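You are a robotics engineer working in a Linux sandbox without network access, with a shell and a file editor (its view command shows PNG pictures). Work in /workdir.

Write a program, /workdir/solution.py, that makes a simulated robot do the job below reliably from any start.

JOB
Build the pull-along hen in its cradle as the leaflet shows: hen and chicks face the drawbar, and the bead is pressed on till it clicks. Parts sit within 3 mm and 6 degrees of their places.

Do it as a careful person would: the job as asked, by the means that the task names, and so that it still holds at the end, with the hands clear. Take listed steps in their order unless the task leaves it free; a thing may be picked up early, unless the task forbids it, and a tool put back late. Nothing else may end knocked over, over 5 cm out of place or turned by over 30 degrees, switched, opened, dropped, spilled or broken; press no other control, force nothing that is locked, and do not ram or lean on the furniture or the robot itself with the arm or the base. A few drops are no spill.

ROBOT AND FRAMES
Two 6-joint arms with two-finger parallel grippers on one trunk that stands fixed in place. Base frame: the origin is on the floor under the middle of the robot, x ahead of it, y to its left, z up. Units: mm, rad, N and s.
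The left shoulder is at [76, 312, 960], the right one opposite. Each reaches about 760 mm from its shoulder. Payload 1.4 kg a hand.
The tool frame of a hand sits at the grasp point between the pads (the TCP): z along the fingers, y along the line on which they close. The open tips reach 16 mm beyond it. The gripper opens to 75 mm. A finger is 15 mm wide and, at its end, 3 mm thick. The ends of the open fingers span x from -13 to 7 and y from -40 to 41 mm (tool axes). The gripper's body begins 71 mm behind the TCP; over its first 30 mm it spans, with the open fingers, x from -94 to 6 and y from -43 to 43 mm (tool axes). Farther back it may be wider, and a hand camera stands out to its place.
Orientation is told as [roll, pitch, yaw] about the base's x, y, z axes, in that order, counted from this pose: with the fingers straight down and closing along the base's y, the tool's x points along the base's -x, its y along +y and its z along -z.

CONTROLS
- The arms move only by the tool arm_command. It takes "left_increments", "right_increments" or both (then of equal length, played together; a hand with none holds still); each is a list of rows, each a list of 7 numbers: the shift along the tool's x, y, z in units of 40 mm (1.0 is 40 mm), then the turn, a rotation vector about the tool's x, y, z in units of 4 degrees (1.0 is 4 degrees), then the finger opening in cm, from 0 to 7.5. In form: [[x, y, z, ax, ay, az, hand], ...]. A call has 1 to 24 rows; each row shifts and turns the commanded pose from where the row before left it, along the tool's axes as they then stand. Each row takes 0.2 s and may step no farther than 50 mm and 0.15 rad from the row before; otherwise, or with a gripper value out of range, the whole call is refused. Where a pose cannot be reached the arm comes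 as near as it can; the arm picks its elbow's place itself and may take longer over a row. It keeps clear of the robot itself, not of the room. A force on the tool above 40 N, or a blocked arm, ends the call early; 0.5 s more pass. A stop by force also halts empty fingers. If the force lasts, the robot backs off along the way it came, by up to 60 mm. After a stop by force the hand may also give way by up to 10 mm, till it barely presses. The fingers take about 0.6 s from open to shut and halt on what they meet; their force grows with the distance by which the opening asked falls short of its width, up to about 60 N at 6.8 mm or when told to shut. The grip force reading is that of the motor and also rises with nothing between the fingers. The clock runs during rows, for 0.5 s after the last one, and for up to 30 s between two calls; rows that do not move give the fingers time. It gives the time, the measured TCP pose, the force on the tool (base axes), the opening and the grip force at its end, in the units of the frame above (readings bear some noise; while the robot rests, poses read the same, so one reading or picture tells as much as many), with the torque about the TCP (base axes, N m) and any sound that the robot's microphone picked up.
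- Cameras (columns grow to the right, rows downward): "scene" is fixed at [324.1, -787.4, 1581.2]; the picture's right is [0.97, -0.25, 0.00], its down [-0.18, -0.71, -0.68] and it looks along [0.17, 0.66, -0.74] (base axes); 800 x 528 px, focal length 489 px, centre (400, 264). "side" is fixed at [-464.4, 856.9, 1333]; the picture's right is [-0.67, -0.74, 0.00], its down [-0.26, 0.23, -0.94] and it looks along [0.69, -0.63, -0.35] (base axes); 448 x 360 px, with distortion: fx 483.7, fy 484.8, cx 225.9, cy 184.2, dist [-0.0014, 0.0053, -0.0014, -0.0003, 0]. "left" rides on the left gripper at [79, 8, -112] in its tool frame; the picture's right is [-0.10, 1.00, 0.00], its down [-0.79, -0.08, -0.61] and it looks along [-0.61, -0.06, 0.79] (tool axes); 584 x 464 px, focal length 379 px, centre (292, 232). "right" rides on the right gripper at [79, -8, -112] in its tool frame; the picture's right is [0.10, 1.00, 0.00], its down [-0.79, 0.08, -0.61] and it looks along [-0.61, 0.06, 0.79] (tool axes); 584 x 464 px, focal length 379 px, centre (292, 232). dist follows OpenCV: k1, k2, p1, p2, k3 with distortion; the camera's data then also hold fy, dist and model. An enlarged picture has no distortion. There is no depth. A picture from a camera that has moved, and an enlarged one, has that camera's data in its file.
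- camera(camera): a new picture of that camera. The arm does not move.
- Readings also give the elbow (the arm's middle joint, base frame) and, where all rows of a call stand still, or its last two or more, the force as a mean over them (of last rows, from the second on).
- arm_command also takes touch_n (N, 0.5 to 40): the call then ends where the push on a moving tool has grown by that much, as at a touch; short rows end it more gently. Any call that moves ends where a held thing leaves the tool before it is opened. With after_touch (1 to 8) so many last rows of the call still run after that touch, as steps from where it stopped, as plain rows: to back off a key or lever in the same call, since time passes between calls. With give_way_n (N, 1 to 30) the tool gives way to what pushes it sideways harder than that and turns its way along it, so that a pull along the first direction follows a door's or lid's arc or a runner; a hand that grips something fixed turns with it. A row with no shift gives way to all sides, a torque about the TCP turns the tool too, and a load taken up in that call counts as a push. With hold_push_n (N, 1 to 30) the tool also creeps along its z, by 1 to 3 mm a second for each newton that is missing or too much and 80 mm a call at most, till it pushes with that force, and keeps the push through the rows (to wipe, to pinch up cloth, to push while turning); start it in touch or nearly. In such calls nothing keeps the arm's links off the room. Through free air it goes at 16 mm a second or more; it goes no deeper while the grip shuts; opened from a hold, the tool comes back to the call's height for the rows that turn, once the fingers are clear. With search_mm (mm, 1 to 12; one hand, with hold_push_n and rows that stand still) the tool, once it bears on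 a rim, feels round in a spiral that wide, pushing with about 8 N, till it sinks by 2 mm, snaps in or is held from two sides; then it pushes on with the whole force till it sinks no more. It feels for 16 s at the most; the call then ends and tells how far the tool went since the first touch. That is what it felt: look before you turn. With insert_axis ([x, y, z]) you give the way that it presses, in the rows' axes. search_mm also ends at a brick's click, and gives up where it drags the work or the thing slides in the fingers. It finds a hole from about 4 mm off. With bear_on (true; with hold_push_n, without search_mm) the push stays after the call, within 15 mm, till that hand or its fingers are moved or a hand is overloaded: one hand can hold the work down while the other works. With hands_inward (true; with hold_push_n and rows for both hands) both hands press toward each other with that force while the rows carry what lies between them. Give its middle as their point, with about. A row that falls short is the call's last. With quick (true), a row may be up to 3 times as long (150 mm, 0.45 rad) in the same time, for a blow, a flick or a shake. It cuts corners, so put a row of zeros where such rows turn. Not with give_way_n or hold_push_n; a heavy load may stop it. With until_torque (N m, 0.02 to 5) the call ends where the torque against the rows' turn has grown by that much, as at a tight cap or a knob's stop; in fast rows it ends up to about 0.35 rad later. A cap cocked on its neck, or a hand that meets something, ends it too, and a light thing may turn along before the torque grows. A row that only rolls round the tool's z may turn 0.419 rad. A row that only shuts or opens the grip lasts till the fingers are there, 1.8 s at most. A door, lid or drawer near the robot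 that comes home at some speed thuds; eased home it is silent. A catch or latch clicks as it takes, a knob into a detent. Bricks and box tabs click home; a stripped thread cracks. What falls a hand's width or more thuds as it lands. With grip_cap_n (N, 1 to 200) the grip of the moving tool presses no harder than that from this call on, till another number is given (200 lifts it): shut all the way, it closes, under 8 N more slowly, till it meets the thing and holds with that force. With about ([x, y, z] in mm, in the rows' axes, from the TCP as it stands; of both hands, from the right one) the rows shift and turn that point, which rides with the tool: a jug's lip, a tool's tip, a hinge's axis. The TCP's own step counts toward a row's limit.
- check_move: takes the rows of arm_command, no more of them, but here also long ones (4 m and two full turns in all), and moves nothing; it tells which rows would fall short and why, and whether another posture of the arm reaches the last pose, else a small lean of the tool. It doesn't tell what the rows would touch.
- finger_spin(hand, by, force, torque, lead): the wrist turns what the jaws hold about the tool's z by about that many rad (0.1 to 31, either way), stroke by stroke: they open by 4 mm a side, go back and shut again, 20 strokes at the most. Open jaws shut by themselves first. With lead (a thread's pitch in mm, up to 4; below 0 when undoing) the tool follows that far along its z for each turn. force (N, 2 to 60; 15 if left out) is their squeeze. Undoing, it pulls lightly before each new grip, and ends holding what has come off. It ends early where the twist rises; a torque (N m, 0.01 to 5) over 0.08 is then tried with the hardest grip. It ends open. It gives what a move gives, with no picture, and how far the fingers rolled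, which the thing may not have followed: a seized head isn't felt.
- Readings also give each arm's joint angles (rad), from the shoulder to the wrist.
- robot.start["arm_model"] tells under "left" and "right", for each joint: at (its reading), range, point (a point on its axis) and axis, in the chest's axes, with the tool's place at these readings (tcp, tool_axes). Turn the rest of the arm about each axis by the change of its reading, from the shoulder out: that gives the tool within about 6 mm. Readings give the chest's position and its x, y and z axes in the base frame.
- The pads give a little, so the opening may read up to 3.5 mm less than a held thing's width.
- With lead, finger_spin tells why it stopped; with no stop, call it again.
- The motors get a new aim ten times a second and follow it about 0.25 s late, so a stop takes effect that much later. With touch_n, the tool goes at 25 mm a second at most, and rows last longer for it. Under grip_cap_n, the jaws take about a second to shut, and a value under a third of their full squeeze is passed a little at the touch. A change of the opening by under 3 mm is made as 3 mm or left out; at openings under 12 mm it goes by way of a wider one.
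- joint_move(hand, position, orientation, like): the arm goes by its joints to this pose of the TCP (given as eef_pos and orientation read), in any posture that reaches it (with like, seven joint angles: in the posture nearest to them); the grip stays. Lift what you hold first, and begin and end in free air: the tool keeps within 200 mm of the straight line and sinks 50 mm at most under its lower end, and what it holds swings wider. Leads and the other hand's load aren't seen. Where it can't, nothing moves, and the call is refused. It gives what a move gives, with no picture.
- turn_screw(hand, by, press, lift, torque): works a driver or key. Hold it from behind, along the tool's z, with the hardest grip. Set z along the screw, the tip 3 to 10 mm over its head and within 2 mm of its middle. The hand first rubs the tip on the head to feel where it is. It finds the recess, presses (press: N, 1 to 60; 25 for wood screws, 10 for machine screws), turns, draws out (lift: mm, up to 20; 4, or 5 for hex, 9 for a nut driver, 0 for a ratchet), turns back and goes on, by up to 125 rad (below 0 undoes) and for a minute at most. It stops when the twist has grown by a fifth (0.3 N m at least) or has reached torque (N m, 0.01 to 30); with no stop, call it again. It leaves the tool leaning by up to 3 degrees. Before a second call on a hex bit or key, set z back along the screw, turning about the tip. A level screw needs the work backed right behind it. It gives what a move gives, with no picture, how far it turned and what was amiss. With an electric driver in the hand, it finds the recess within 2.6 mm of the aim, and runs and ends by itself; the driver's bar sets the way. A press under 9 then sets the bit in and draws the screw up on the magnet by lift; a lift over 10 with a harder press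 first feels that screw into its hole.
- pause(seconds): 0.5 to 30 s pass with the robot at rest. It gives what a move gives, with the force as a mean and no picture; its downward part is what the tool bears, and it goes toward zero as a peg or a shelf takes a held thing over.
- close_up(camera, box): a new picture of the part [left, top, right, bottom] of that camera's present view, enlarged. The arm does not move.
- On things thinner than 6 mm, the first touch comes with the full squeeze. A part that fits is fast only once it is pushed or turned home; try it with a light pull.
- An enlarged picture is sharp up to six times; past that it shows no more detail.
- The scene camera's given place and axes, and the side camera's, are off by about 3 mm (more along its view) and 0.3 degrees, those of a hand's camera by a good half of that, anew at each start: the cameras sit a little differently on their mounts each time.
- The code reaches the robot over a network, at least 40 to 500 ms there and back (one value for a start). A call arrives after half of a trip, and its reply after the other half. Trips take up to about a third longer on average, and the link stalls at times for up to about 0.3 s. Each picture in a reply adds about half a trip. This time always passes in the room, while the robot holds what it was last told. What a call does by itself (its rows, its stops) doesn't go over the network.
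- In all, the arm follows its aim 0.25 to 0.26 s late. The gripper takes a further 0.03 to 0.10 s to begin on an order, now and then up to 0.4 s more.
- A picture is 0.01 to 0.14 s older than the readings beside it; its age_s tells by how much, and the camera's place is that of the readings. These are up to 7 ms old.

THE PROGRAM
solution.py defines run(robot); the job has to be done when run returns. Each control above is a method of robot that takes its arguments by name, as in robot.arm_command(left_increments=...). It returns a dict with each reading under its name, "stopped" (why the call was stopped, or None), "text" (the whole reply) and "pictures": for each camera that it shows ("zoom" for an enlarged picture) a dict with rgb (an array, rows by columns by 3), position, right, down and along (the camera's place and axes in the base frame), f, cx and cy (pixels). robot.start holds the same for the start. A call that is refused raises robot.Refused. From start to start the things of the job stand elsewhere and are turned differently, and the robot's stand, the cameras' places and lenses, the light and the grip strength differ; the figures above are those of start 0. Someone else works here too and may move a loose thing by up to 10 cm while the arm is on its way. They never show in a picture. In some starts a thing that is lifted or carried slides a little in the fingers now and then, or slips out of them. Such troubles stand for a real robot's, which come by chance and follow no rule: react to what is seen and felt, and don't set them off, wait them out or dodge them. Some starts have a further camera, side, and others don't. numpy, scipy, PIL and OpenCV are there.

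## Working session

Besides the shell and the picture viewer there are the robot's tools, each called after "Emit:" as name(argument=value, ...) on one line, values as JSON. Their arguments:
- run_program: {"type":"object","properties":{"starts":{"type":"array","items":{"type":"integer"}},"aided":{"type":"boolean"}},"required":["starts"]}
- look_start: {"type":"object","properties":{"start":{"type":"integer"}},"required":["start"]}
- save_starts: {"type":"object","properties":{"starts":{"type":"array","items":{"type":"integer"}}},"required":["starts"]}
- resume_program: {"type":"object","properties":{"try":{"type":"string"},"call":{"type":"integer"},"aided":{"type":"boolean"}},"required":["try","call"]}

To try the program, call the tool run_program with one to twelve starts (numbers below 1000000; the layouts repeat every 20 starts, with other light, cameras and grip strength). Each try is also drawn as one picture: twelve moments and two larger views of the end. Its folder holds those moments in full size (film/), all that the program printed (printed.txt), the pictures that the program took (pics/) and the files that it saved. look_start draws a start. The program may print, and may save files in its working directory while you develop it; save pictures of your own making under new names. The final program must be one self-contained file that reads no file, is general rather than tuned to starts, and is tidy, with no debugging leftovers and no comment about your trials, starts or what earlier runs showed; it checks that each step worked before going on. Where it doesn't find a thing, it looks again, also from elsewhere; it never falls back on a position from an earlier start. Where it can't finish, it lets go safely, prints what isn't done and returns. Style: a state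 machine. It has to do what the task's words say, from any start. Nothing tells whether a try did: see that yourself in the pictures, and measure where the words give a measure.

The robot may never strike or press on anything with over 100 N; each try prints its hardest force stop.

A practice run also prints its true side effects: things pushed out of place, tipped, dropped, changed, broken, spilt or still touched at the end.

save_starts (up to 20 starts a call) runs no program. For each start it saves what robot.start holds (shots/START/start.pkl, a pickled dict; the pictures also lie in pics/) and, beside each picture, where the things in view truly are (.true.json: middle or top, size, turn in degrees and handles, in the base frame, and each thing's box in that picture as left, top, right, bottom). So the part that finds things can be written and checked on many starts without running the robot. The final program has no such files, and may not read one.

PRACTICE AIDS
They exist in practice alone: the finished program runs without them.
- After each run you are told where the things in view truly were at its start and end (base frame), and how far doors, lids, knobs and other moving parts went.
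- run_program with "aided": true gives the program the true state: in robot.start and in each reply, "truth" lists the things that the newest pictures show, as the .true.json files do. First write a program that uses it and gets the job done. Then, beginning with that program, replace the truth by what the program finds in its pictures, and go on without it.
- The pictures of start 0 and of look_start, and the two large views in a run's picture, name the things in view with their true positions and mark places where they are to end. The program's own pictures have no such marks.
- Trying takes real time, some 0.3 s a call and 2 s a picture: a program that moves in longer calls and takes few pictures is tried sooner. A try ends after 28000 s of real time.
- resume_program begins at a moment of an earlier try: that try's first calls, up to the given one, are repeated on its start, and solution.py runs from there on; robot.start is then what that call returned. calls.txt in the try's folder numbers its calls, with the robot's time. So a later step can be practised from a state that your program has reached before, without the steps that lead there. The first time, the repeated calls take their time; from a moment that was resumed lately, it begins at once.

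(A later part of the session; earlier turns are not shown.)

```bash
cd /workdir && cat src/j_route.py src/k_travel.py
```

```text
# ---------------------------------------------------------------- the kit

class Seat:
    """A place for a part on its host. The part leaves it along out, after depth mm."""

    def __init__(self, name, kind, host, at, out, depth, shorts=(0,)):
        self.name, self.kind, self.host, self.local = name, kind, host, frame(at)
        self.local_out, self.depth, self.shorts = out, depth, shorts
        self.part = None

    @property
    def pose(self):
        return self.host.pose @ self.local

    @property
    def out(self):
        return self.host.pose[:3, :3] @ self.local_out

    def way_from(self, poses):
        """The shift that takes a part from some pose in this seat to just outside it."""
        short = (poses[..., :3, 3] - self.pose[:3, 3]) @ self.out
        return np.multiply.outer(np.maximum(self.depth - short, 0) + HOVER, self.out)

    def variants(self, leaning):
        """Poses in which a part may be let go here, and their costs."""
        leans = [(np.eye(3), 0.0)]
        if leaning:
            leans += [(turn(side * axis, 2.5), 2.5) for axis in np.eye(3) for side in (1, -1)]
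        found = [(shifted(self.pose @ frame(R=lean), self.out * short) @ likeness, 1.2 * np.sqrt(short) + cost)
                 for short in self.shorts for lean, cost in leans for likeness in likenesses(self.kind)]
        return map(np.array, zip(*found))

    def error(self, pose):
        """How a part at some pose lies against this seat, as a step along the seat's axes."""
        relative = inv(self.pose) @ pose
        step = offset(np.eye(4), relative @ inv(nearest_likeness(self.kind, relative)))
        if self.kind in ROUND:
            step[3:] -= self.local_out * (step[3:] @ self.local_out)
        return step


def way_out(seat, pose):
    return 20 * Z if seat is None else seat.way_from(pose)


def leaflet(chassis, hen):
    """The seats in the leaflet's order."""
    corners = [("rear right", 1, -108), ("rear left", -1, -108), ("front right", 1, 108), ("front left", -1, 108)]
    return [
        *(Seat(name + " wheel", "wheel", chassis, (42.5 * side, y, -10.9), side * X, 42.5, (0, 1.5, 6, 14))
          for name, side, y in corners),
        *(Seat(name + " linchpin", "pin", chassis, (61.2 * side, y, -22.1), Z, 19.2, (0, 3, 6))
          for name, side, y in corners),
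        Seat("drawbar", "bar", chassis, (0, 154.8, 0), Z, 20),
        Seat("bead", "bead", chassis, (0, 154.8, 8.9), Z, 11),
        Seat("hen", "hen", chassis, (0, 65.9, 0), Z, 16),
        *(Seat(name + " wing", "wing", hen, (15.9 * side, 5, 46.2), side * X, 14.1, (0, 3, 6))
          for name, side in (("right", 1), ("left", -1))),
        *(Seat(kind + " feather", kind, hen, (0, y, 78.3), Z, 14)
          for kind, y in (("blue", -38.8), ("orange", -20.8), ("teal", -3.4))),
        Seat("comb", "comb", hen, (0, 38, 122.3), Z, 11),
        *(Seat(name + " chick", "chick", chassis, (0, y, 0), Z, 15.6)
          for name, y in (("first", -50), ("second", -99), ("third", -148))),
    ]


# For each tray: the kind of each part, its place, and how deep it stands in the tray.
TRAY_LAYOUT = {
    "tray1": [("wheel", (x, y, 32.5), 12.5) for x in (0, 70) for y in (0, -94)]
             + [("pin", (-75, y, 6), 11) for y in (25, -23, -71, -119)],
    "tray2": [("hen", (0.8, -6.3, 21.9), 16), ("teal", (-74.1, 77.5, 21.9), 14),
              ("orange", (-74.1, 9.5, 21.9), 14), ("blue", (-74.2, -57.4, 21.9), 14),
              ("comb", (-149.1, 69.2, 21.9), 11)]
             + [("wing", (-149.1, y, 25.4), 15) for y in (3.4, -72.5)]
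             + [("chick", (-219.1, y, 21.9), 15.6) for y in (64.6, -3.3, -71.3)],
}


# ---------------------------------------------------------------- choosing routes

RELAY_COST, HANDOVER_COST, FAIR_COST = 6.0, 5.0, 13.0


@lru_cache(None)
def hand_as_obstacle(gap):
    return Obstacles(hand_bodies(np.eye(4), gap), floor=-np.inf)


def room_between_hands(relative, giver_widths, taker_widths):
    """Clearance while one hand comes in and the other leaves; relative is the taker seen from the giver."""
    room = np.zeros(len(relative))
    for width in np.unique(np.round(giver_widths)):
        chosen = np.round(giver_widths) == width
        tools, shut = relative[chosen], taker_widths[chosen] - 1.5
        holding, leaving = hand_as_obstacle(width - 1.5), hand_as_obstacle(width + LEAVING_PLAY)
        room[chosen] = least_room(
            [(holding, tools, shut)]
            + [(holding, tools @ frame(-back * Z), shut + 1.5 + TAKING_PLAY) for back in (0, 12, BACK_OFF)]
            + [(leaving, frame(back * Z) @ tools, shut) for back in (0, 12, BACK_OFF)], 1.5)
    return room


def handovers(giver, holds, taker, wanted, kind, obstacles, most):
    """Grips among the wanted ones to which a part can be passed from one of the holds.

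    Their origins are the number of the hold and the giver's tool pose for it.
    """
    random, count = np.random.default_rng(0), 60000
    found = []
    if len(holds.costs) and len(wanted.costs):
        tools = np.tile(np.eye(4), (count // 4, 1, 1))
        tools[:, :3, :3] = Rotation.random(len(tools), random_state=0).as_matrix()
        tools[:, :3, 3] = random.uniform([400, -140, 840], [480, 100, 930], (len(tools), 3))
        effort = strain(giver, tools) + (tools[:, 2, 3] - 840) / 90
        easy = np.nonzero((effort < 3) & (tools[:, 2, 2] < 0.3))[0]
        at = random.choice(easy, count)
        odds = [np.exp(-(g.costs - g.costs.min()) / 2) for g in (holds, wanted)]
        hold, want = (random.choice(len(p), count, p=p / p.sum()) for p in odds)
        frames = random.choice(likenesses(kind), count) @ wanted.frames[want]
        relative = np.linalg.inv(holds.frames)[hold] @ frames
        cost = holds.costs[hold] + wanted.costs[want] + effort[at] + strain(taker, tools[at] @ relative)
        order = np.argsort(cost)[:np.isfinite(cost).sum()][:3000]
        room = room_between_hands(relative[order], holds.widths[hold[order]], wanted.widths[want[order]])
        cost[order] += np.where(room > 1.5, 8 * np.exp(-room / 2.5), np.inf)
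        for k in sorted(order[room > 1.5], key=cost.__getitem__)[:6 * most + 60]:
            balls = [arm_balls(giver, tools[at[k]], holds.widths[hold[k]] + LEAVING_PLAY),
                     arm_balls(taker, tools[at[k]] @ relative[k], wanted.widths[want[k]] + TAKING_PLAY)]
            if (min(obstacles.clearance(b, 20) for b in balls) > 15
                    and between_balls(*(b[b[:, 3] > 20] for b in balls)) > 15):
                found.append((frames[k], wanted.widths[want[k]], cost[k] + HANDOVER_COST, (hold[k], tools[at[k]])))
            if len(found) == most:
                break
    return Grips(*zip(*found)) if found else Grips([], [], [])


class Move:
    """The next thing to do with a part, and the cost of the whole route that it begins.

    The arm takes the part with this grip: where it lies, or from the other hand, which first goes to
    the meeting pose. With no grip, the arm holds the part and leaves it at this pose in the seat.
    """

    def __init__(self, cost=np.inf, arm=None, grip=None, width=None, meeting=None, seat=None, pose=None):
        self.cost, self.arm, self.grip, self.width = cost, arm, grip, width
        self.meeting, self.seat, self.pose = meeting, seat, pose


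class Routes:
    """Works out how a part can get to a seat, with things as they stand."""

    def __init__(self, cell, part, least):
        self.cell, self.part, self.least = cell, part, least
        self.grips = grips_for(part.kind)
        carried = cell.riding_on(part)
        self.obstacles = Obstacles([(t.shape, t.pose) for t in cell.things if t.known and t not in carried])
        self.stops = {}
        self.holder = part.parent if isinstance(part.parent, Arm) else None
        if self.holder:
            self.hold = Grips([inv(part.local)], [self.holder.gap + 1.5], [0.0])

    def taking(self, arm, seat):
        """With no seat, the part is taken where it is."""
        if (arm, seat) not in self.stops:
            pose, home = (seat.pose, seat) if seat else (self.part.pose, self.part.seat)
            self.stops[arm, seat] = Stop(arm, self.grips, pose @ likenesses(self.part.kind), 0,
                                         way_out(home, pose), TAKING_PLAY, self.obstacles, self.least)
        return self.stops[arm, seat]

    def leaving(self, arm, seat, grips):
        if (arm, seat, grips) not in self.stops:
            poses, costs = seat.variants(leaning=grips is not self.grips)
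            self.stops[arm, seat, grips] = Stop(arm, grips, poses, costs, seat.way_from(poses), LEAVING_PLAY,
                                                self.obstacles, self.least)
        return self.stops[arm, seat, grips]

    def carried(self, source, seat, limit):
        """The best way for one arm to take the part and leave it in a seat."""
        best = Move(limit)
        for arm in self.cell.arms.values():
            if self.holder is arm and source is None:
                stop = self.leaving(arm, seat, self.hold)
                cost, _, poses = best_grip(self.hold, [stop], limit)
                if np.isfinite(cost):
                    best = Move(cost, arm, seat=seat, pose=inv(seat.pose) @ stop.poses[poses[0]])
            elif (source or not self.holder) and np.isfinite(self.taking(arm, source).cost).any():
                stops = [self.taking(arm, source), self.leaving(arm, seat, self.grips)]
                cost, grip, poses = best_grip(self.grips, stops, best.cost)
                if cost < best.cost:
                    best = Move(cost, arm, likenesses(self.part.kind)[poses[0]] @ self.grips.frames[grip],
                                self.grips.widths[grip])
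        return best if best.arm else Move()

    def relayed(self, relay, seat, limit):
        """The same by way of another seat."""
        onward = self.carried(relay, seat, limit - RELAY_COST)
        move = self.carried(None, relay, limit - RELAY_COST - onward.cost) if onward.arm else onward
        move.cost += onward.cost + RELAY_COST
        return move

    def passed(self, giver, seat, twice):
        """The same from hand to hand, once or there and back."""
        kind, taker = self.part.kind, giver.other
        holds = self.hold if self.holder else self.taking(giver, None).workable()
        if not len(holds.costs):
            return Move()
        finish = self.leaving(giver if twice else taker, seat, self.grips).workable()
        if twice:
            first = handovers(giver, holds, taker, self.grips, kind, self.obstacles, 80)
            last = handovers(taker, first, giver, finish, kind, self.obstacles, 1)
        else:
            first = last = handovers(giver, holds, taker, finish, kind, self.obstacles, 1)
        if not len(last.costs):
            return Move()
        k = last.origins[0][0] if twice else 0
        hold, meeting = first.origins[k]
        if self.holder:
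            return Move(last.costs[0], taker, first.frames[k], first.widths[k], meeting)
        return Move(last.costs[0], giver, likenesses(kind)[holds.origins[hold]] @ holds.frames[hold],
                    holds.widths[hold])

    def first_move(self, seat, relays, limit=np.inf):
        """Longer routes are only looked into while no short one comes at a fair cost."""
        givers = [self.holder] if self.holder else self.cell.arms.values()
        best = self.carried(None, seat, limit)
        for relay in relays:
            if best.cost > FAIR_COST:
                best = min(best, self.relayed(relay, seat, min(best.cost, limit)), key=cost_of)
        for twice in (False, True):
            if min(best.cost, limit) > FAIR_COST + (1 + twice) * HANDOVER_COST:
                best = min([best] + [self.passed(giver, seat, twice) for giver in givers], key=cost_of)
        return best


def cost_of(move):
    return move.cost


# ---------------------------------------------------------------- travelling

TRAVEL_ROOM, AMPLE_ROOM = 14.0, 30.0
JOINT_LEVERS = np.array([480.0, 480.0, 350.0, 230.0, 180.0, 100.0])
TRUNK_FRONT, TRUNK_TOP = 200.0, 960.0


class Space:
    """The room that an arm, with its load, has among the things and beside the other arm."""

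    def __init__(self, cell, arm):
        self.arm, other = arm, arm.other
        load = cell.riding_on(arm)[1:]
        self.load = np.concatenate([place(t.local, t.shape.sparse) for t in load] + [np.zeros((0, 3))])
        self.obstacles = Obstacles([(t.shape, t.pose) for t in cell.things if t.known and t not in load]
                                   + hand_bodies(other.pose, other.gap))
        self.limbs = limb_balls(other, other.q) + [0, 0, 0, 15]

    def room(self, postures):
        """The tool's pose and the least clearance in each posture."""
        tools = np.array([self.arm.pose_at(q) for q in postures])
        hand = np.concatenate([hand_balls(tools, np.full(len(tools), self.arm.gap)),
                               [np.c_[place(T, self.load), np.ones(len(self.load))] for T in tools]], 1)
        balls = np.concatenate([hand, [limb_balls(self.arm, q) for q in postures]], 1)
        trunk = np.maximum(hand[..., 0] - TRUNK_FRONT, hand[..., 2] - TRUNK_TOP) - hand[..., 3]
        return tools, np.min([self.obstacles.clearance(balls, AMPLE_ROOM), between_balls(balls, self.limbs),
                              trunk.min(1)], 0)


def strides(tools, others):
    """Roughly how far a hand goes between tool poses."""
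    turned = np.linalg.norm(tools[..., :3, :3] - others[..., :3, :3], axis=(-1, -2))
    return np.linalg.norm(tools[..., :3, 3] - others[..., :3, 3], axis=-1) + 60 * turned


def detours(arm, q):
    """Postures that lead away from things."""
    tool = arm.pose_at(q)
    inward = unit((arm.chain.foot - tool[:3, 3]) * [1, 1, 0])
    poses = [shifted(tool @ frame(-back * Z), up * Z + near * inward)
             for back, up, near in ((0, 40, 0), (0, 80, 0), (0, 140, 0), (45, 0, 0), (90, 0, 0), (40, 50, 0),
                                    (50, 110, 0), (0, 50, 40), (0, 100, 80), (0, 15, 70))]
    postures, room = arm.reach(np.array(poses))
    return [*postures[room > 2], *(q - [0, lift, 0, 0, 0, 0] for lift in (0.15, 0.35))]


def find_way(space, start, goal):
    """Postures that lead from one to the other with room to spare, and the room at each."""
    ends, end_room = space.room([start, goal])

    def spare(postures):
        tools, room = space.room(postures)
        needed = np.minimum(TRAVEL_ROOM, (end_room + 0.12 * strides(tools[:, None], ends) - 0.6).min(1))
        return room, room >= needed

    random = np.random.default_rng(0)
    scattered = (start + (goal - start) * random.random((40, 1)) + random.normal(0, 0.25, (40, 6))
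                 - [0, 0.3, 0, 0, 0, 0]).clip(JOINT_RANGE[:, 0] + 0.1, JOINT_RANGE[:, 1] - 0.1)
    vias = np.array([*detours(space.arm, start), *detours(space.arm, goal), *scattered])
    nodes = np.vstack([start, goal, vias[spare(vias)[1] & (vias[:, 2] > ELBOW_ZERO + 0.1)]])
    cost, legs = cdist(nodes * JOINT_LEVERS, nodes * JOINT_LEVERS) + 30, {}
    while True:
        total, before = dijkstra(cost, indices=0, return_predecessors=True)
        if np.isinf(total[1]):
            return None
        route = [1]
        while route[0]:
            route.insert(0, before[route[0]])
        steps = list(zip(route, route[1:]))
        for a, b in (step for step in steps if step not in legs):
            postures = np.linspace(nodes[a], nodes[b], int(cost[a, b] / 16) + 2)[1:]
            room, enough = spare(postures)
            if not enough.all():
                cost[a, b] = cost[b, a] = np.inf
                break
            legs[a, b] = postures, room
        else:
            return [np.concatenate(part) for part in zip(*(legs[step] for step in steps))]


def follow(arm, postures, room, short):
    """Drives along a way, the slower the less room there is, and stops short of its end."""
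    tools = np.array([arm.read] + [arm.chain.tool(q) for q in postures])
    rows = np.cumsum(strides(tools[1:], tools[:-1]) / np.clip(1.5 * room, 10, 45)).astype(int)
    far = np.nonzero(strides(tools[1:], tools[-1]) >= short)[0]
    if len(far):
        kept = np.append(np.nonzero(np.diff(rows[:far[-1] + 1]))[0], far[-1])
        arm.drive(tools[kept + 1], pace=48)


def park(cell, arm):
    way = find_way(Space(cell, arm), arm.q, arm.home)
    if way is None:
        raise Setback(f"the {arm.side} arm has no way back")
    follow(arm, *way, 0)


def travel(cell, arm, goal, short=0.0):
    """Takes an arm to a tool pose. An idle arm that is in the way goes home first."""
    posture, room = arm.solve(goal)
    if room < -1:
        raise Setback(f"the {arm.side} arm cannot reach")
    other = arm.other
    idle = len(cell.riding_on(other)) == 1 and np.abs(other.q - other.home).max() > 0.1
    crowded = idle and between_balls(arm_balls(arm, goal, arm.gap), arm_balls(other, other.pose, other.gap)) < 50
    way = None if crowded else find_way(Space(cell, arm), arm.q, posture)
    if way is None and idle:
        park(cell, other)
        way = find_way(Space(cell, arm), arm.q, posture)
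    if way is None:
        raise Setback(f"the {arm.side} arm has no clear way")
    follow(arm, *way, short)


# ---------------------------------------------------------------- choosing viewpoints

def looking(eye, target):
    return frame(eye, tool_axes(target - eye, -Z + 1e-3 * X))


def in_sight(cell, eye, target, things, unseen):
    """How well some things near a point show from an eye, 0 to 1."""
    lens = dict(rgb=np.zeros((64, 64, 3)), f=32 * np.linalg.norm(target - eye) / (0.7 * WINDOW), cx=32, cy=32)
    view = View(lens, looking(eye, target))
    owners, bodies = cell.bodies()
    everything = Drawing(view, bodies, [i for i, owner in enumerate(owners) if owner is not unseen])
    merit = 1.0
    for thing in things:
        group = [owners.index(t) for t in cell.riding_on(thing)]
        shown = np.isin(everything.owners[everything.face], group).sum()
        merit *= shown / max(np.count_nonzero(Drawing(view, bodies, group).face), 1)
    return merit


def crossing(rays, across):
    """How far rays are from running along any of some directions, 0 to 1."""
    return np.prod([np.linalg.norm(np.cross(rays, unit(a)), axis=-1) for a in across], 0) * np.ones(len(rays))


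def viewpoint(cell, arm, target, things, across, distances=(200, 400)):
    """A tool pose from which an arm's camera sees things near a point well, and how well."""
    random, count = np.random.default_rng(0), 6000
    mount = cell.cameras[arm.side].local
    aside = np.c_[random.uniform(-20, -8, count), random.uniform(-10, 10, count), np.zeros(count)] * DEGREE
    turns = Rotation.random(count, random_state=0)
    eyes = np.tile(np.eye(4), (count, 1, 1))
    eyes[:, :3, :3] = (turns * Rotation.from_rotvec(aside)).as_matrix()
    eyes[:, :3, 3] = target - turns.apply(Z) * random.uniform(*distances, (count, 1))
    tools = eyes @ inv(mount)
    effort = strain(arm, tools) + np.linalg.norm((arm.reach(tools)[0] - arm.q) * JOINT_LEVERS, axis=1) / 900
    far = np.linalg.norm(eyes[:, :3, 3] - target, axis=1)
    rays = unit(eyes[:, :3, 3] - target)
    hoped = crossing(rays, across) * np.exp(-effort / 12) * (distances[0] / far) ** 0.4 * (rays[:, 2] > 0.12)
    space, best = Space(cell, arm), (None, 0.0)
    for _ in range(60):
        k = hoped.argmax()
        if hoped[k] <= best[1]:
            break
        if space.room([arm.reach(tools[k])[0]])[1][0] > 25:
            merit = hoped[k] * in_sight(cell, eyes[k, :3, 3], target, things, arm)
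            best = max(best, (tools[k], merit), key=lambda pair: pair[1])
            hoped[rays @ rays[k] > np.cos(12 * DEGREE)] = 0
        hoped[k] = 0
    return best
```

```bash
cd /workdir && cat src/m_job.py; cat dev/base.py dev/xlib.py dev/models.py dev/devparts.py dev/b dev/l
```

```text
# ---------------------------------------------------------------- the job

GRIP_FORCE, PAD_GIVE = 40.0, 1.7
ENTRY = 5.0
MOST_SETBACKS = 4
IN_HAND, JOSTLED = spread(0.6, 1.5), spread(0.3, 0.3)


class State(Enum):
    SURVEY = auto()
    CHOOSE = auto()
    FETCH = auto()
    ROUTE = auto()
    MEET = auto()
    FIT = auto()
    CHECK = auto()
    SQUEEZE = auto()
    RECOVER = auto()
    PARK = auto()
    DONE = auto()


class Fitting:
    """Guides the part in a hand into a seat, watched by that hand's camera and a second one."""

    def __init__(self, cell, part, move):
        self.cell, self.part, self.arm, self.seat = cell, part, move.arm, move.seat
        likeness = nearest_likeness(part.kind, move.pose)
        part.put(self.arm, part.local @ inv(likeness), IN_HAND)
        final, out = move.pose @ inv(likeness), self.seat.local_out
        self.stop, self.lean = final[:3, 3] @ out, final[:3, :3]
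        self.tip = out * (part.shape.points @ out).min()
        self.aside = np.zeros(3)

    def aim(self, short):
        """The tool's pose with the part so many mm short of home."""
        at = frame(short * self.seat.local_out + self.aside, self.lean)
        return self.seat.pose @ at @ inv(self.part.local)

    @property
    def mouth(self):
        return place(self.seat.pose, self.tip + self.seat.depth * self.seat.local_out)

    @property
    def short(self):
        return self.seat.error(self.part.pose)[:3] @ self.seat.local_out

    def post_observer(self):
        own = self.cell.cameras[self.arm.side].pose[:3, 3] - self.mouth
        across = [own, self.seat.out + 0.5 * unit(own)]
        goal, merit = viewpoint(self.cell, self.arm.other, self.mouth, [self.part, self.seat.host], across)
        print("  observer", merit)
        if goal is not None:
            self.arm.other.spread_to(WIDE_OPEN)
            travel(self.cell, self.arm.other, goal)

    def watch(self):
        self.part.loosen(IN_HAND / 2)
        nodes = lineage(self.seat.host) + [self.part]
        seen = [self.cell.look(self.arm.side, nodes), self.cell.look(self.arm.other.side, nodes, self.mouth)]
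        print("  error", six(self.seat.error(self.part.pose)))
        if not any(view[-1] for view in seen):
            raise Setback("the part is not seen")

    def line_up(self):
        hover = self.seat.depth + HOVER
        for _ in range(3):
            self.arm.settle(self.aim(hover), place(self.part.local, self.tip), within=1.0, tries=3)
            planned = self.aim(hover)
            self.watch()
            if np.linalg.norm(place(planned, self.part.local[:3, 3]) - place(self.aim(hover), self.part.local[:3, 3])) < 1.5:
                return

    def enter(self):
        """Tells whether the part has gone in by the first few mm."""
        arm, depth, tip = self.arm, self.seat.depth, place(self.part.local, self.tip)
        arm.go(self.aim(depth + 3), pace=4)
        for _ in range(6):
            arm.go(self.aim(depth + 1.5), pace=4)
            miss = arm.miss(self.aim(depth + 1.5), tip)
            print("  miss", miss)
            if np.linalg.norm(np.cross(miss, self.seat.out)) < 0.5:
                break
        arm.go(self.aim(depth - ENTRY), pace=2, pressing=True)
        print("  entered, miss", arm.miss(self.aim(depth - ENTRY), tip))
        lineage(self.seat.host)[0].loosen(JOSTLED)
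        self.watch()
        return self.short < depth - ENTRY / 2

    def push_home(self):
        arm, depth = self.arm, self.seat.depth
        for short in np.linspace(depth - ENTRY, self.stop - 1, int(depth / 9) + 2)[1:]:
            arm.go(self.aim(short), pace=3, pressing=True)
            lag = arm.miss(self.aim(short), self.part.local[:3, 3])
            print("  in", short, "miss", lag)
            if lag @ self.seat.out > 5:
                break
        for _ in range(3):
            lineage(self.seat.host)[0].loosen(JOSTLED)
            self.watch()
            if self.short < self.stop + 1:
                return True
            arm.drive([shifted(arm.aim, -2.5 * self.seat.out)], pace=2, pressing=True)
        return False

    def withdraw(self):
        self.arm.relax()
        self.arm.go(shifted(self.arm.pose, self.seat.way_from(self.part.pose)), pace=4)

    def let_go(self):
        arm, seat = self.arm, self.seat
        left = 0 if seat.local_out[2] else self.short
        arm.relax()
        arm.spread_to(arm.gap + PAD_GIVE + LEAVING_PLAY)
        self.part.put(seat.host, seat.local @ frame(left * seat.local_out), spread(1, 2))
        self.part.seat, seat.part = seat, self.part
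        arm.go(arm.pose @ frame(-BACK_OFF * Z), pace=6)
        lineage(seat.host)[0].loosen(JOSTLED)


class Job:
    def __init__(self, robot):
        self.cell = Cell(robot)
        self.seats, self.setbacks = [], Counter()
        self.seat = self.part = self.move = self.fitting = None

    def run(self):
        state = State.SURVEY
        while state is not State.DONE:
            try:
                state = getattr(self, state.name.lower())()
            except (Setback, self.cell.robot.Refused) as trouble:
                print(f"{state.name}: {trouble}")
                self.setbacks[self.seat] += 1
                state = State.RECOVER if self.setbacks.total() < 25 else State.DONE

    def best_move(self, parts):
        relays = [s for s in self.seats if s.kind == self.seat.kind and s.part is None and s is not self.seat]
        for least in (0.4, -1.0, -2.5):
            best, chosen = Move(), None
            for part in parts:
                move = Routes(self.cell, part, least).first_move(self.seat, relays, best.cost)
                if move.cost < best.cost:
                    best, chosen = move, part
            if chosen:
                return chosen, best
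        raise Setback(f"no way to bring the {self.seat.name}")

    def choose(self):
        self.seat = next((s for s in self.seats if s.part is None and self.setbacks[s] < MOST_SETBACKS), None)
        if self.seat is None:
            return State.PARK
        done = [s.part for s in self.seats[:self.seats.index(self.seat)]]
        self.part, self.move = self.best_move([t for t in self.cell.things
                                               if t.kind == self.seat.kind and t not in done])
        return State.FETCH

    def fetch(self):
        cell, part, move, arm = self.cell, self.part, self.move, self.move.arm
        giver = part.parent if isinstance(part.parent, Arm) else None

        def grasp(back):
            return part.pose @ move.grip @ frame(-back * Z)

        def sight():
            if giver:
                cell.look(giver.side, [part, arm])
            if cell.look(arm.side, lineage(part))[-1] is False:
                raise Setback(f"the {part.kind} is not where it was")

        arm.spread_to(move.width + TAKING_PLAY)
        travel(cell, arm, grasp(BACK_OFF), short=45)
        sight()
        travel(cell, arm, grasp(BACK_OFF))
        arm.settle(grasp(BACK_OFF - 8), within=1.5, tries=2)
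        sight()
        arm.go(grasp(12), pace=6)
        arm.go(grasp(3), pace=5)
        print("  settled", arm.settle(grasp(0), tries=4))
        way = way_out(part.seat, part.pose)
        before = arm.pose
        arm.shut(GRIP_FORCE)
        print("  gap", arm.gap, "width", move.width, "moved", six(offset(before, arm.pose)))
        if abs(arm.gap + PAD_GIVE - move.width) > 4:
            arm.spread_to(move.width + TAKING_PLAY)
            raise Setback(f"the {part.kind} is not held as planned")
        if not giver:
            lineage(part)[0].loosen(on_table(0.3, 0.2))
        if part.seat:
            part.seat.part, part.seat = None, None
        part.put(arm, inv(move.grip), spread(1, 3))
        if giver:
            giver.spread_to(giver.gap + PAD_GIVE + LEAVING_PLAY)
            giver.go(giver.pose @ frame(-BACK_OFF * Z), pace=6)
        else:
            arm.go(shifted(arm.pose, way), pace=4)
        cell.look(arm.side, [part])
        if giver:
            cell.look(giver.side, [part])
        print("  in hand", six(offset(inv(move.grip), part.local)), arm.gap)
        return State.ROUTE

    def route(self):
        self.move = self.best_move([self.part])[1]
        return State.FIT if self.move.grip is None else State.MEET

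    def meet(self):
        travel(self.cell, self.part.parent, self.move.meeting)
        return State.FETCH

    def fit(self):
        fitting = self.fitting = Fitting(self.cell, self.part, self.move)
        hover = fitting.seat.depth + HOVER
        travel(self.cell, fitting.arm, fitting.aim(hover), short=20)
        fitting.post_observer()
        fitting.watch()
        travel(self.cell, fitting.arm, fitting.aim(hover))
        across = np.eye(3)[fitting.seat.local_out == 0]
        for a, b in ((0, 0), (0, 0), (1, 0), (-1, 0), (0, 1), (0, -1)):
            fitting.aside = 0.9 * np.array([a, b]) @ across
            fitting.line_up()
            if fitting.enter():
                fitting.push_home()
                fitting.let_go()
                return State.CHECK
            fitting.withdraw()
        raise Setback(f"the {self.part.kind} does not go in")

    def check(self):
        self.fitting.watch()
        return State.CHOOSE

    def recover(self):
        for arm in self.cell.arms.values():
            arm.relax()
        if self.part and isinstance(self.part.parent, Arm):
            arm = self.part.parent
            if arm.gap > 2 and self.setbacks[self.seat] < MOST_SETBACKS:
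                return State.ROUTE
            arm.spread_to(arm.gap + 15)
            self.part.put(None, frame([0, 0, 0]), STILL)
            self.setbacks[self.seat] = MOST_SETBACKS
            self.cell.things.remove(self.part)
        return State.CHOOSE

    def park(self):
        for arm in self.cell.arms.values():
            park(self.cell, arm)
        return State.DONE

def aimat(p,d,pitch,yaw):
    R=ori(pitch,yaw);return frame(np.array(p)-R@unit([-.61,0,.79])*d-R@[79,0,-112],R)
def dev_survey(self):
    cell=self.cell;key=tuple(truth_frames(cell.robot)['walnut drawbar'][0]['centre'][:2])
    populate(cell,TRAYS[key]);self.seats=leaflet(cell.chassis,cell.parts['hen'][0])
    cell.chassis.wander=spread(2,[1,5,1])
    for t in(*cell.trays.values(),cell.parts['bar'][0],cell.parts['bead'][0]): t.wander=on_table(15,5)
    fixed=[cell.chassis,*cell.trays.values()];loose=[cell.parts['bar'][0],cell.parts['bead'][0]]
    for h,aims in(('left',[((550,-20,790),300,15,-35),((580,220,770),280,10,0),((450,200,770),300,0,-30)]),('right',[((550,-120,790),300,15,25),((540,-470,780),310,10,0),((540,-470,780),290,20,50)])):
        a=cell.arms[h]
        for x in aims: travel(cell,a,aimat(*x));cell.look(h,fixed+loose+[a])
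    return State.CHOOSE
Job.survey=dev_survey
def traced(name):
    f=getattr(Job,name)
    def g(self):
        t=time.process_time();DEV['tag']=self.cell.robot.tag=name+' '+(self.seat.name if self.seat else '')
        print(f'== {name} [{self.seat.name if self.seat else ""}] call {len(self.cell.robot.log)} pic {DEV["n"]} cpu {t:.0f}');r=f(self)
        if name in('choose','route') and r not in(State.PARK,):
            m=self.move;print('   ->',self.seat.name,m.arm.side,f'cost {m.cost:.1f}',('put '+m.seat.name+' '+str(six(offset(np.eye(4),m.pose)))) if m.grip is None else f'grip w {m.width:.1f} dir {(self.part.pose@m.grip)[:3,2]}'+(' MEET' if m.meeting is not None else ''))
        return r
    setattr(Job,name,g)
for s in State:
    if hasattr(Job,s.name.lower()): traced(s.name.lower())
def raw(a,rows,say=True,**kw):
    if 'cell' in DEV: _flush(DEV['cell'])
    rows=[[*(np.asarray(s)/ROW_UNITS),a.opening/10] for s in rows];p0=a.pose;t0=next((c[2]['t'] for c in a.robot.log[::-1] if 't' in c[2]),0)
    try: r=a.robot.arm_command(**{a.side+'_increments':rows},**kw)
    except a.robot.Refused as e: print('  REFUSED',e);return None
    a.note(r);a.other.note(r);a.aim=None
    if say:
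        extra=[l for l in r['text'].split('\n') if not l.startswith(('left_','right_','chest','t:','stopped')) and 'allow a turn' not in l]
        print('  RAW',a.side,{k:v for k,v in kw.items() if k!='insert_axis'},'dt %.1f'%(r['t']-t0),'moved',a.pose[:3,3]-p0[:3,3],'F',np.array(r[a.side+'_ft_force']),'stopped',r['stopped'],extra)
    return r
STILLROW=[np.zeros(6)]
def down_axis(a,d=-Z): return (a.pose[:3,:3].T@d).tolist()
def bring(job,name):
    job.seat=next(s for s in job.seats if s.name==name)
    job.part,job.move=job.best_move([t for t in job.cell.things if t.kind==job.seat.kind and (t.seat is None or t.seat.name=='tray')])
    st=State.FETCH
    while st is not State.FIT: st=getattr(job,st.name.lower())()
    return Fitting(job.cell,job.part,job.move)
def see(f,cams=None,window=40):
    f.part.loosen(IN_HAND/2) if isinstance(f.part.parent,Arm) else None
    lineage(f.seat.host)[0].loosen(JOSTLED)
    for c in cams or(f.arm.side,f.arm.other.side,'scene'): f.cell.look(c,lineage(f.seat.host)+[f.part],f.mouth,window)
    print('  ERR',six(f.seat.error(f.part.pose)),'chassis',six(offset(frame([550.2,-100.1,796.7]),f.cell.chassis.pose)))
def tip_pose(p,R): return frame(np.array(p)-R@[0,0,TIP],R)
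def tenoned(o,width,depth,cy,cz):
    o=np.array(o,float);o[0,1]=o[-1,1]=0;w=width/2
    return np.vstack([o,[(-w,0),(-w,-depth+cz),(-w+cy,-depth),(w-cy,-depth),(w,-depth+cz),(w,0)]])
def along_x(y,z): return frame([0,y,z])@UPRIGHT
def make(name,P):
    s=Shape()
    if name=='fingerA': return finger(P['finger'],1)
    if name=='fingerB': return finger(P['finger'],-1)
    if name=='palm': return Shape().slab('dark',oblong(-44,0,100,86),-101,-62,plain=True).done()
    if name=='chassis':
        hw,f,r,t,b=P['ch'];y,w,l,c=P['slot_hen'];sc=P['slot_chick']
        s.slab('green',[(-hw,r),(hw,r),(hw,f),(-hw,f)],-t,0,b,[(oblong(0,y,w,l),c)]+[(oblong(0,yy,sc[3],sc[4]),sc[5]) for yy in sc[:3]])
        yf,yr,z,ra,tip,c,hx,hr=P['axle']
        for yy in(yf,yr):
            s.turned('beech',[(ra,hw),(ra,tip-c),(ra-c,tip)],at=along_x(yy,z))
            s.turned('beech',[(ra-c,-tip),(ra,-tip+c),(ra,-hw)],at=along_x(yy,z))
        y,w,h,r,top,c=P['post']
        s.slab('beech',oblong(0,y,w,w),0,h).turned('beech',[(r,h),(r,top-c),(r-c,top)],16,at=frame([0,y,0]))
    if name=='cradle':
        hw,hl,z0,z1,bw,b1,b0,bt,y1,y2,th,xo,tt=P['cradle']
        s.slab('cradle',oblong(0,0,2*hw,2*hl),z0,z1)
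        for sg in(1,-1): s.slab('cradle',oblong(0,sg*(b1+b0)/2,2*bw,b1-b0),z1,bt)
        for y in(y1,y2):
            s.slab('cradle',oblong(0,y,2*xo,2*th),z1,tt,plain=True)
    if name=='wheel':
        R,w,b,rh,wh,bh,rb,cb=P['wheel']
        s.turned(['beech']*2+['red']*5+['beech']*7,[(rh-bh,-wh),(rh,-wh+bh),(rh,-w),(R-b,-w),(R,-w+b),(R,w-b),(R-b,w),(rh,w),(rh,wh-bh),(rh-bh,wh),(rb+cb,wh),(rb,wh-cb),(rb,-wh+cb),(rb+cb,-wh)] ,32,at=UPRIGHT,tube=True)
    if name=='pin':
        R,h0,h1,b,r,c,b0=P['pin']
        s.turned('walnut',[(r-c,0),(r,c),(r,h0),(R-b0,h0),(R,h0+b0),(R,h1-b),(R-b,h1)])
    if name=='bar':
        o=P['bar'];t,b,q,c,y,r,c2=P['barh']
        o=np.vstack([o,o[:-1][::-1]*[-1,1]])
        s.slab('walnut',o,0,t,b,[(oblong(0,0,q,q),c),(circle(0,y,r,16),c2)])
    if name=='bead': s.turned('bead',P['bead'],24)
    if name in('teal','orange','blue','comb'):
        s.slab('red' if name=='comb' else name,tenoned(P[name],*P['ten_comb' if name=='comb' else 'ten_feather']),-P['flat'][0],P['flat'][0],P['flat'][1],at=UPRIGHT)
    if name=='chick':
        t,b,ey,ez,er=P['chickx']
        o=np.array(P['chick']);o[0,1]=o[-1,1]=0
        s.slab('yellow',tenoned(o,*P['ten_chick']),-t,t,b,at=UPRIGHT)
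        s.slab('dark',circle(ey,ez,er,10),-t-.1,t+.1,at=UPRIGHT)
        s.slab('orange',P['cbeak'][:3],-P['cbeak'][3,0],P['cbeak'][3,0],at=UPRIGHT)
    if name=='wing':
        t,b,y,r,c=P['wingx']
        s.slab('walnut',P['wing'],-t,t,b,[(circle(y,0,r,16),c),(circle(-y,0,r,16),c)],at=UPRIGHT)
    if name=='hen':
        t,ti,b,y1,y2,z,r,tip,c,ey,ez,er=P['henx'];o=np.array(P['hen']);o[0,1]=o[-1,1]=0;o[10,1]=o[9,1];o[15,1]=o[14,1]
        s.slab('birch',o,ti,t,b,at=UPRIGHT).slab('birch',o,-t,-ti,b,at=UPRIGHT)
        k=P['sock'];w=k[4]/2
        def notch(y,z): return [(y+w,z),(y+w,z-14),(y-w,z-14),(y-w,z)]
        core=np.vstack([o[:10],notch(k[0],o[9,1]),o[10:15]]+[notch(y,o[14,1]) for y in k[1:4]]+[o[15:]])
        s.slab('beech',core,-ti,ti,at=UPRIGHT)
        k=P['ten_hen'];s.slab('beech',tenoned([(0,0)],*k[:4])[1:],-k[4],k[4],at=UPRIGHT,plain=True)
        for y in(y1,y2):
            s.turned('beech',[(r,t),(r,tip-c),(r-c,tip)],16,at=along_x(y,z)).turned('beech',[(r-c,-tip),(r,-tip+c),(r,-t)],16,at=along_x(y,z))
        s.slab('dark',circle(ey,ez,er,12),-t-.1,t+.1,at=UPRIGHT)
        for n,pt in(('beak','yellow'),('wattle','red')): s.slab(pt,P[n][:-1],-P[n][-1,0],P[n][-1,0],at=UPRIGHT)
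    if name in('tray1','tray2'):
        x0,x1,y0,y1,h=P[name];s.slab('board',[(x0,y0),(x1,y0),(x1,y1),(x0,y1)],0,h)
    return s.done()
def finger(F,sg):
    return Shape().loft('dark',[(wound([(x0,sg*y0),(x1,sg*y0),(x1,sg*y1),(x0,sg*y1)],1),z) for z,x0,x1,y0,y1 in F[::-1]]).done()

SHAPES={n:make(n,P) for n in('chassis','cradle','tray1','tray2','bar','bead','wheel','pin','hen','teal','orange','blue','comb','wing','chick','fingerA','fingerB','palm')}
def _limb(r,l): return Shape().turned('dark',[(r*.6,-r),(r,-r*.4),(r,l+r*.4),(r*.6,l+r)],8,plain=True).done()
LIMBS=[_limb(42,264),_limb(36,252),_limb(34,74)]
MOTOR=Shape().turned('dark',[(32,-200),(32,-100)],8,at=frame([-44,0,0]),plain=True).done()
LENS=Shape().slab('dark',oblong(80,0,20,36),-122,-102,plain=True).done()
def hand_bodies(T,gap):
    return [(SHAPES['fingerA'],T@frame([0,gap/2,0])),(SHAPES['fingerB'],T@frame([0,-gap/2,0])),(SHAPES['palm'],T),(MOTOR,T),(LENS,T)]
def arm_bodies(arm):
    pts,ax,R=arm.chain.joints(arm.q);out=hand_bodies(arm.pose,arm.gap)[:-1]
    return out+[(s,frame(pts[k+1],tool_axes(pts[k+2]-pts[k+1],ax[1]))) for k,s in enumerate(LIMBS)]
FINGER=P['finger']
#!/bin/sh
cd /workdir && python3 dev/mk.py dev/base.py dev/xlib.py dev/$1.py
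#!/bin/sh
grep -v -E '^    #|^== ' /workdir/runs/$1*/log.txt | sed -E "s/ +/ /g; s/\[ /[/g; s/ \]/]/g; s/stopped None \[\]//; s/'hold_push_n': //; s/([0-9]\.[0-9])[0-9]+/\1/g; s/-?0\.0?([] ])/0\1/g" | cut -c1-${2:-260}
```

```bash
cd /workdir && cat dev/exp7.py dev/devhooks.py dev/show.py dev/mk.py dev/lib.py; cat dev/exp4.py | head -20
```

```text
def ramp(job,name,forces,top=.7):
    print('#####',name);f=job.fitting=bring(job,name);a=f.arm;cell=job.cell;a.heard=''
    travel(cell,a,f.aim(f.seat.depth+6));see(f,(a.side,'scene'))
    a.settle(f.aim(f.seat.depth+3),place(f.part.local,f.tip),within=.6,tries=3);see(f,(a.side,'scene'))
    a.settle(f.aim(f.seat.depth+2),place(f.part.local,f.tip),within=.6,tries=3);print('  before',six(f.seat.error(f.part.pose)))
    checkpoint(job,name+' hover')
    for n in forces:
        if n=='s':
            if f.short<f.seat.depth-4: continue
            raw(a,STILLROW*3,hold_push_n=8,search_mm=3,insert_axis=down_axis(a,-f.seat.out))
        else: raw(a,STILLROW*10,hold_push_n=n,insert_axis=down_axis(a,-f.seat.out))
        see(f,(a.side,))
        if f.short<top: break
    f.let_go();see(f,(a.side,'scene'));checkpoint(job,name+' done')
def body(robot):
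    job=restore(robot,'013_start3',12)
    ramp(job,'drawbar',(3,6,'s',10))
    ramp(job,'bead',(3,6,'s',10,14,18,22,26,30),-5)
    park(job.cell,job.cell.arms['left'])
    ramp(job,'hen',(3,6,'s',10,15,20,25))
    ramp(job,'blue feather',(3,6,'s',10,15,20,25))
    ramp(job,'first chick',(3,6,'s',10,15,20,25))
run=devrun(body)

import sys,pickle,time,os
np.set_printoptions(precision=2,suppress=True,linewidth=220)
def overlay(view,bodies,s=1,which=None,gamma=.75):
    D=Drawing(view,bodies);im=cv2.resize((255*(np.clip(view.rgb,0,255)/255)**gamma).astype(np.uint8),None,fx=s,fy=s,interpolation=cv2.INTER_CUBIC)
    for i in(which if which is not None else range(len(bodies))):
        e=D.edges(i,4,3000)
        for p,o in zip(e['pixel'],e['outline']): cv2.circle(im,tuple(np.round(((p+.5)*s-.5)*16).astype(int)),9,(255,0,255) if o else (0,255,255),-1,cv2.LINE_AA,4)
    return im
def six(v): return np.r_[v[:3],np.degrees(v[3:])]
DEV=dict(n=0,shots=[],save=True,tag='')
def nameof(n): return getattr(n,'kind',None) or getattr(n,'side',None) or getattr(n,'name','?')
_snap=Cell.snap
def _flush(cell):
    if DEV.get('last') and DEV['save']:
        (cam,view),n,tag,st=DEV.pop('last');view.pose=cam.pose if st==[a.read.tobytes() for a in cell.arms.values()] else view.pose
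        owners,bodies=cell.bodies()
        DEV['shots'].append(dict(n=n,cam=cam.name,pose=view.pose,balance=cam.balance,tag=tag,bodies=[(nameof(o),next((k for k,v in SHAPES.items() if v is s),None),T) for o,(s,T) in zip(owners,bodies)],
            arms={h:dict(pose=a.pose,read=a.read,gap=a.gap) for h,a in cell.arms.items()}))
def snap(self,name,*zoom):
    _flush(self);shot=_snap(self,name,*zoom);DEV['n']+=1;DEV['cell']=self
    DEV['last']=(shot,DEV['n'],DEV['tag'],[a.read.tobytes() for a in self.arms.values()]);return shot
Cell.snap=snap
_send=Arm._send
def send(self,rows,**kw):
    if 'cell' in DEV: _flush(DEV['cell'])
    _send(self,rows,**kw)
    tx=self.robot.log[-1][2]['text']
    for l in tx.split('\n'):
        if any(w in l.lower() for w in('sound','click','thud','heard','short','reach')): print('    SAID',l[:200])
Arm._send=send
_fit=Cell.fit
def fit(self,shot,node,*a,**k):
    t=time.process_time();f=_fit(self,shot,node,*a,**k)
    if f.expected>=15: print(f"    #{DEV['n']} {shot[0].name} {nameof(node)} exp {f.expected} cnt {f.count} sup {f.support:.2f} d",six(offset(f.start,f.pose)),'sd',six(np.sqrt(np.diag(np.linalg.inv(f.information+f.prior))))[:3],'wide' if a else '')
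    return f
Cell.fit=fit
def devrun(body):
    def run(robot):
        out=sys.stdout;sys.stdout=open('log.txt','w',buffering=1);robot=Recorder(robot)
        try: body(robot)
        except BaseException:
            import traceback;traceback.print_exc(file=sys.stdout);print(traceback.format_exc()[-600:],file=out)
        finally:
            if 'cell' in DEV: _flush(DEV['cell'])
            robot.save();pickle.dump(DEV['shots'],open('shots.pkl','wb'));sys.stdout=out
    return run
def truth_frames(robot):
    d={}
    tr=robot.start['truth'];tr=tr['things'] if isinstance(tr,dict) else tr
    for x in tr: d.setdefault(x['name'],[]).append(x)
    return d
def populate(cell,G):
    flat=on_table
    cell.chassis=cell.add('chassis',None,frame([550.2,-100.1,796.7]),flat(.5,.2));cell.add('cradle',None,frame([550.2,-100.1,796.7]),flat(.5,.2))
    cell.trays={n:cell.add(n,None,np.array(g),flat(.7,.4)) for n,g in zip(TRAY_LAYOUT,G)};cell.parts={}
    for n,tray in cell.trays.items():
        for kind,at,depth in TRAY_LAYOUT[n]:
            s=Seat('tray',kind,tray,at,Z,depth);s.part=cell.add(kind,tray,s.local,spread(.5,1.5));s.part.seat=s;cell.parts.setdefault(kind,[]).append(s.part)
    cell.parts['bar']=[cell.add('bar',None,np.array(G[2]),flat(1,1))]
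    cell.parts['bead']=[cell.add('bead',None,frame([*G[3],740]),flat(6,.01))]
def ori(pitch=0,yaw=0,lean=0):
    return turn(Z,yaw)@turn(Y,-pitch)@turn(X,lean)@HAND_DOWN
def jgo(a,goal,**kw):
    q1,room=a.solve(goal)
    if room<0: print('   OUT OF REACH',room)
    n=int(np.ceil(max(np.abs(q1-a.q).max()/.1,1)))
    a.drive([a.chain.tool(a.q+(q1-a.q)*k/n) for k in range(1,n+1)],pace=40)
class _CP(pickle.Pickler):
    def persistent_id(self,o):
        if isinstance(o,Recorder): return 'robot'
        if isinstance(o,Shape): return 'shape:'+next(k for k,v in SHAPES.items() if v is o)
        if isinstance(o,type) and globals().get(o.__name__) is o: return 'class:'+o.__name__
        if isinstance(o,View): return 'view:'+repr((o.f,o.centre.tolist(),o.width,o.height))
def checkpoint(job,name):
    robot=job.cell.robot;n=DEV.get('base',0)+len(robot.log)-1
    os.makedirs('ck',exist_ok=True);_CP(open(f'ck/{n}.pkl','wb')).dump(job);print('CHECKPOINT',n,name)
def restore(robot,run,n):
    class U(pickle.Unpickler):
        def persistent_load(self,p):
            if p=='robot': return robot
            k,v=p.split(':',1)
            if k=='view':
                f,c,w,h=eval(v);return View(dict(rgb=np.zeros((h,w,3)),f=f,cx=c[0]+.5,cy=c[1]+.5),np.eye(4))
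            return SHAPES[v] if k=='shape' else globals()[v]
    job=U(open(f'/workdir/runs/{run}/ck/{n}.pkl','rb')).load();DEV['base']=n
    for a in job.cell.arms.values():
        if 'left_eef_pos' in robot.start: a.note(robot.start)
    return job
"python3 show.py run out cols scale n[:u0,v0,u1,v1][r] ... ; r = raw"
from lib import *
run,out,cols,s=sys.argv[1],sys.argv[2],int(sys.argv[3]),float(sys.argv[4]);S=shots(run);ims=[]
for a in sys.argv[5:]:
    raw=a.endswith('r');a=a.rstrip('r').split(':');sh=S[int(a[0])];v=view_of(sh)
    im=overlay(v,bodies_of(sh),s,[] if raw else None)
    if a[1:]:
        u0,v0,u1,v1=[int(float(x)*s) for x in a[1].split(',')];im=im[v0:v1,u0:u1].copy()
    cv2.putText(im,f"{a[0]} {sh['cam']}",(4,14),0,.5,(255,255,0),1);ims.append(im)
tile(ims,cols,out)
"python3 dev/mk.py exp.py : builds a dev solution.py"
import sys,pickle,os,numpy as np
os.chdir('/workdir')
import glob
def text(extra=()):
    mid=sorted(f[9:] for f in glob.glob('/workdir/src/[i-z]_*.py'))
    P=pickle.load(open('/workdir/dev/params.pkl','rb'));R=lambda f:open('/workdir/'+f).read()
    ps='\nP={'+','.join(f'{k!r}:np.array({np.round(v,3).tolist()})' for k,v in P.items())+'}\n'
    m=R('dev/models.py').replace('FING=','FING0=')
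    return ''.join(map(R,['src/a_math.py','src/b_kin.py','src/c_shape.py']))+ps+m+''.join(map(R,['dev/devparts.py','src/e_vision.py','src/f_belief.py','src/g_arm.py','src/h_cell.py',*mid,'dev/rec.py','dev/devhooks.py',*extra]))+'\nTRAYS='+repr(pickle.load(open('/workdir/dev/trays.pkl','rb')))+'\n'
if __name__=='__main__':
    t=text(sys.argv[1:]);compile(t,'solution.py','exec');open('solution.py','w').write(t)
"offline: loads the dev program's code (without experiment) and gives access to a run's shots"
import sys,os;sys.path.insert(0,'/workdir/dev')
from util import *
import mk
exec(mk.text())
def shots(run):
    "list of dicts: n, cam, view (View with estimated pose), bodies [(owner, shape name, pose)], arms"
    S=pickle.load(open(f'/workdir/runs/{run}/shots.pkl','rb'));F=[c['file'] for c in calls(run) if c['file']];out={}
    for s in S:
        s['file']=F[s['n']-1];out[s['n']]=s
    return out
def view_of(s): return View(load(s['file']),s['pose'],(1,1,1) if s['balance'] is None else s['balance'])
def bodies_of(s): return [(SHAPES[n],T) for o,n,T in s['bodies'] if n]

def aimat(p,d,pitch,yaw):
    R=ori(pitch,yaw);return frame(np.array(p)-R@unit([-.61,0,.79])*d-R@[79,0,-112],R)
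def dev_survey(self):
    cell=self.cell;key=tuple(truth_frames(cell.robot)['walnut drawbar'][0]['centre'][:2])
    populate(cell,TRAYS[key]);self.seats=leaflet(cell.chassis,cell.parts['hen'][0])
    cell.chassis.wander=spread(2,[1,5,1])
    for t in(*cell.trays.values(),cell.parts['bar'][0],cell.parts['bead'][0]): t.wander=on_table(15,5)
    fixed=[cell.chassis,*cell.trays.values()];loose=[cell.parts['bar'][0],cell.parts['bead'][0]]
    for h,aims in(('left',[((550,-20,790),300,15,-35),((580,220,770),280,10,0),((450,200,770),300,0,-30)]),('right',[((550,-120,790),300,15,25),((540,-470,780),310,10,0),((540,-470,780),290,20,50)])):
        a=cell.arms[h]
        for x in aims: travel(cell,a,aimat(*x));cell.look(h,fixed+loose+[a])
    return State.CHOOSE
Job.survey=dev_survey
def traced(name):
    f=getattr(Job,name)
    def g(self):
        t=time.process_time();DEV['tag']=self.cell.robot.tag=name+' '+(self.seat.name if self.seat else '')
        print(f'== {name} [{self.seat.name if self.seat else ""}] call {len(self.cell.robot.log)} pic {DEV["n"]} cpu {t:.0f}');r=f(self)
        if name in('choose','route') and r not in(State.PARK,):
```

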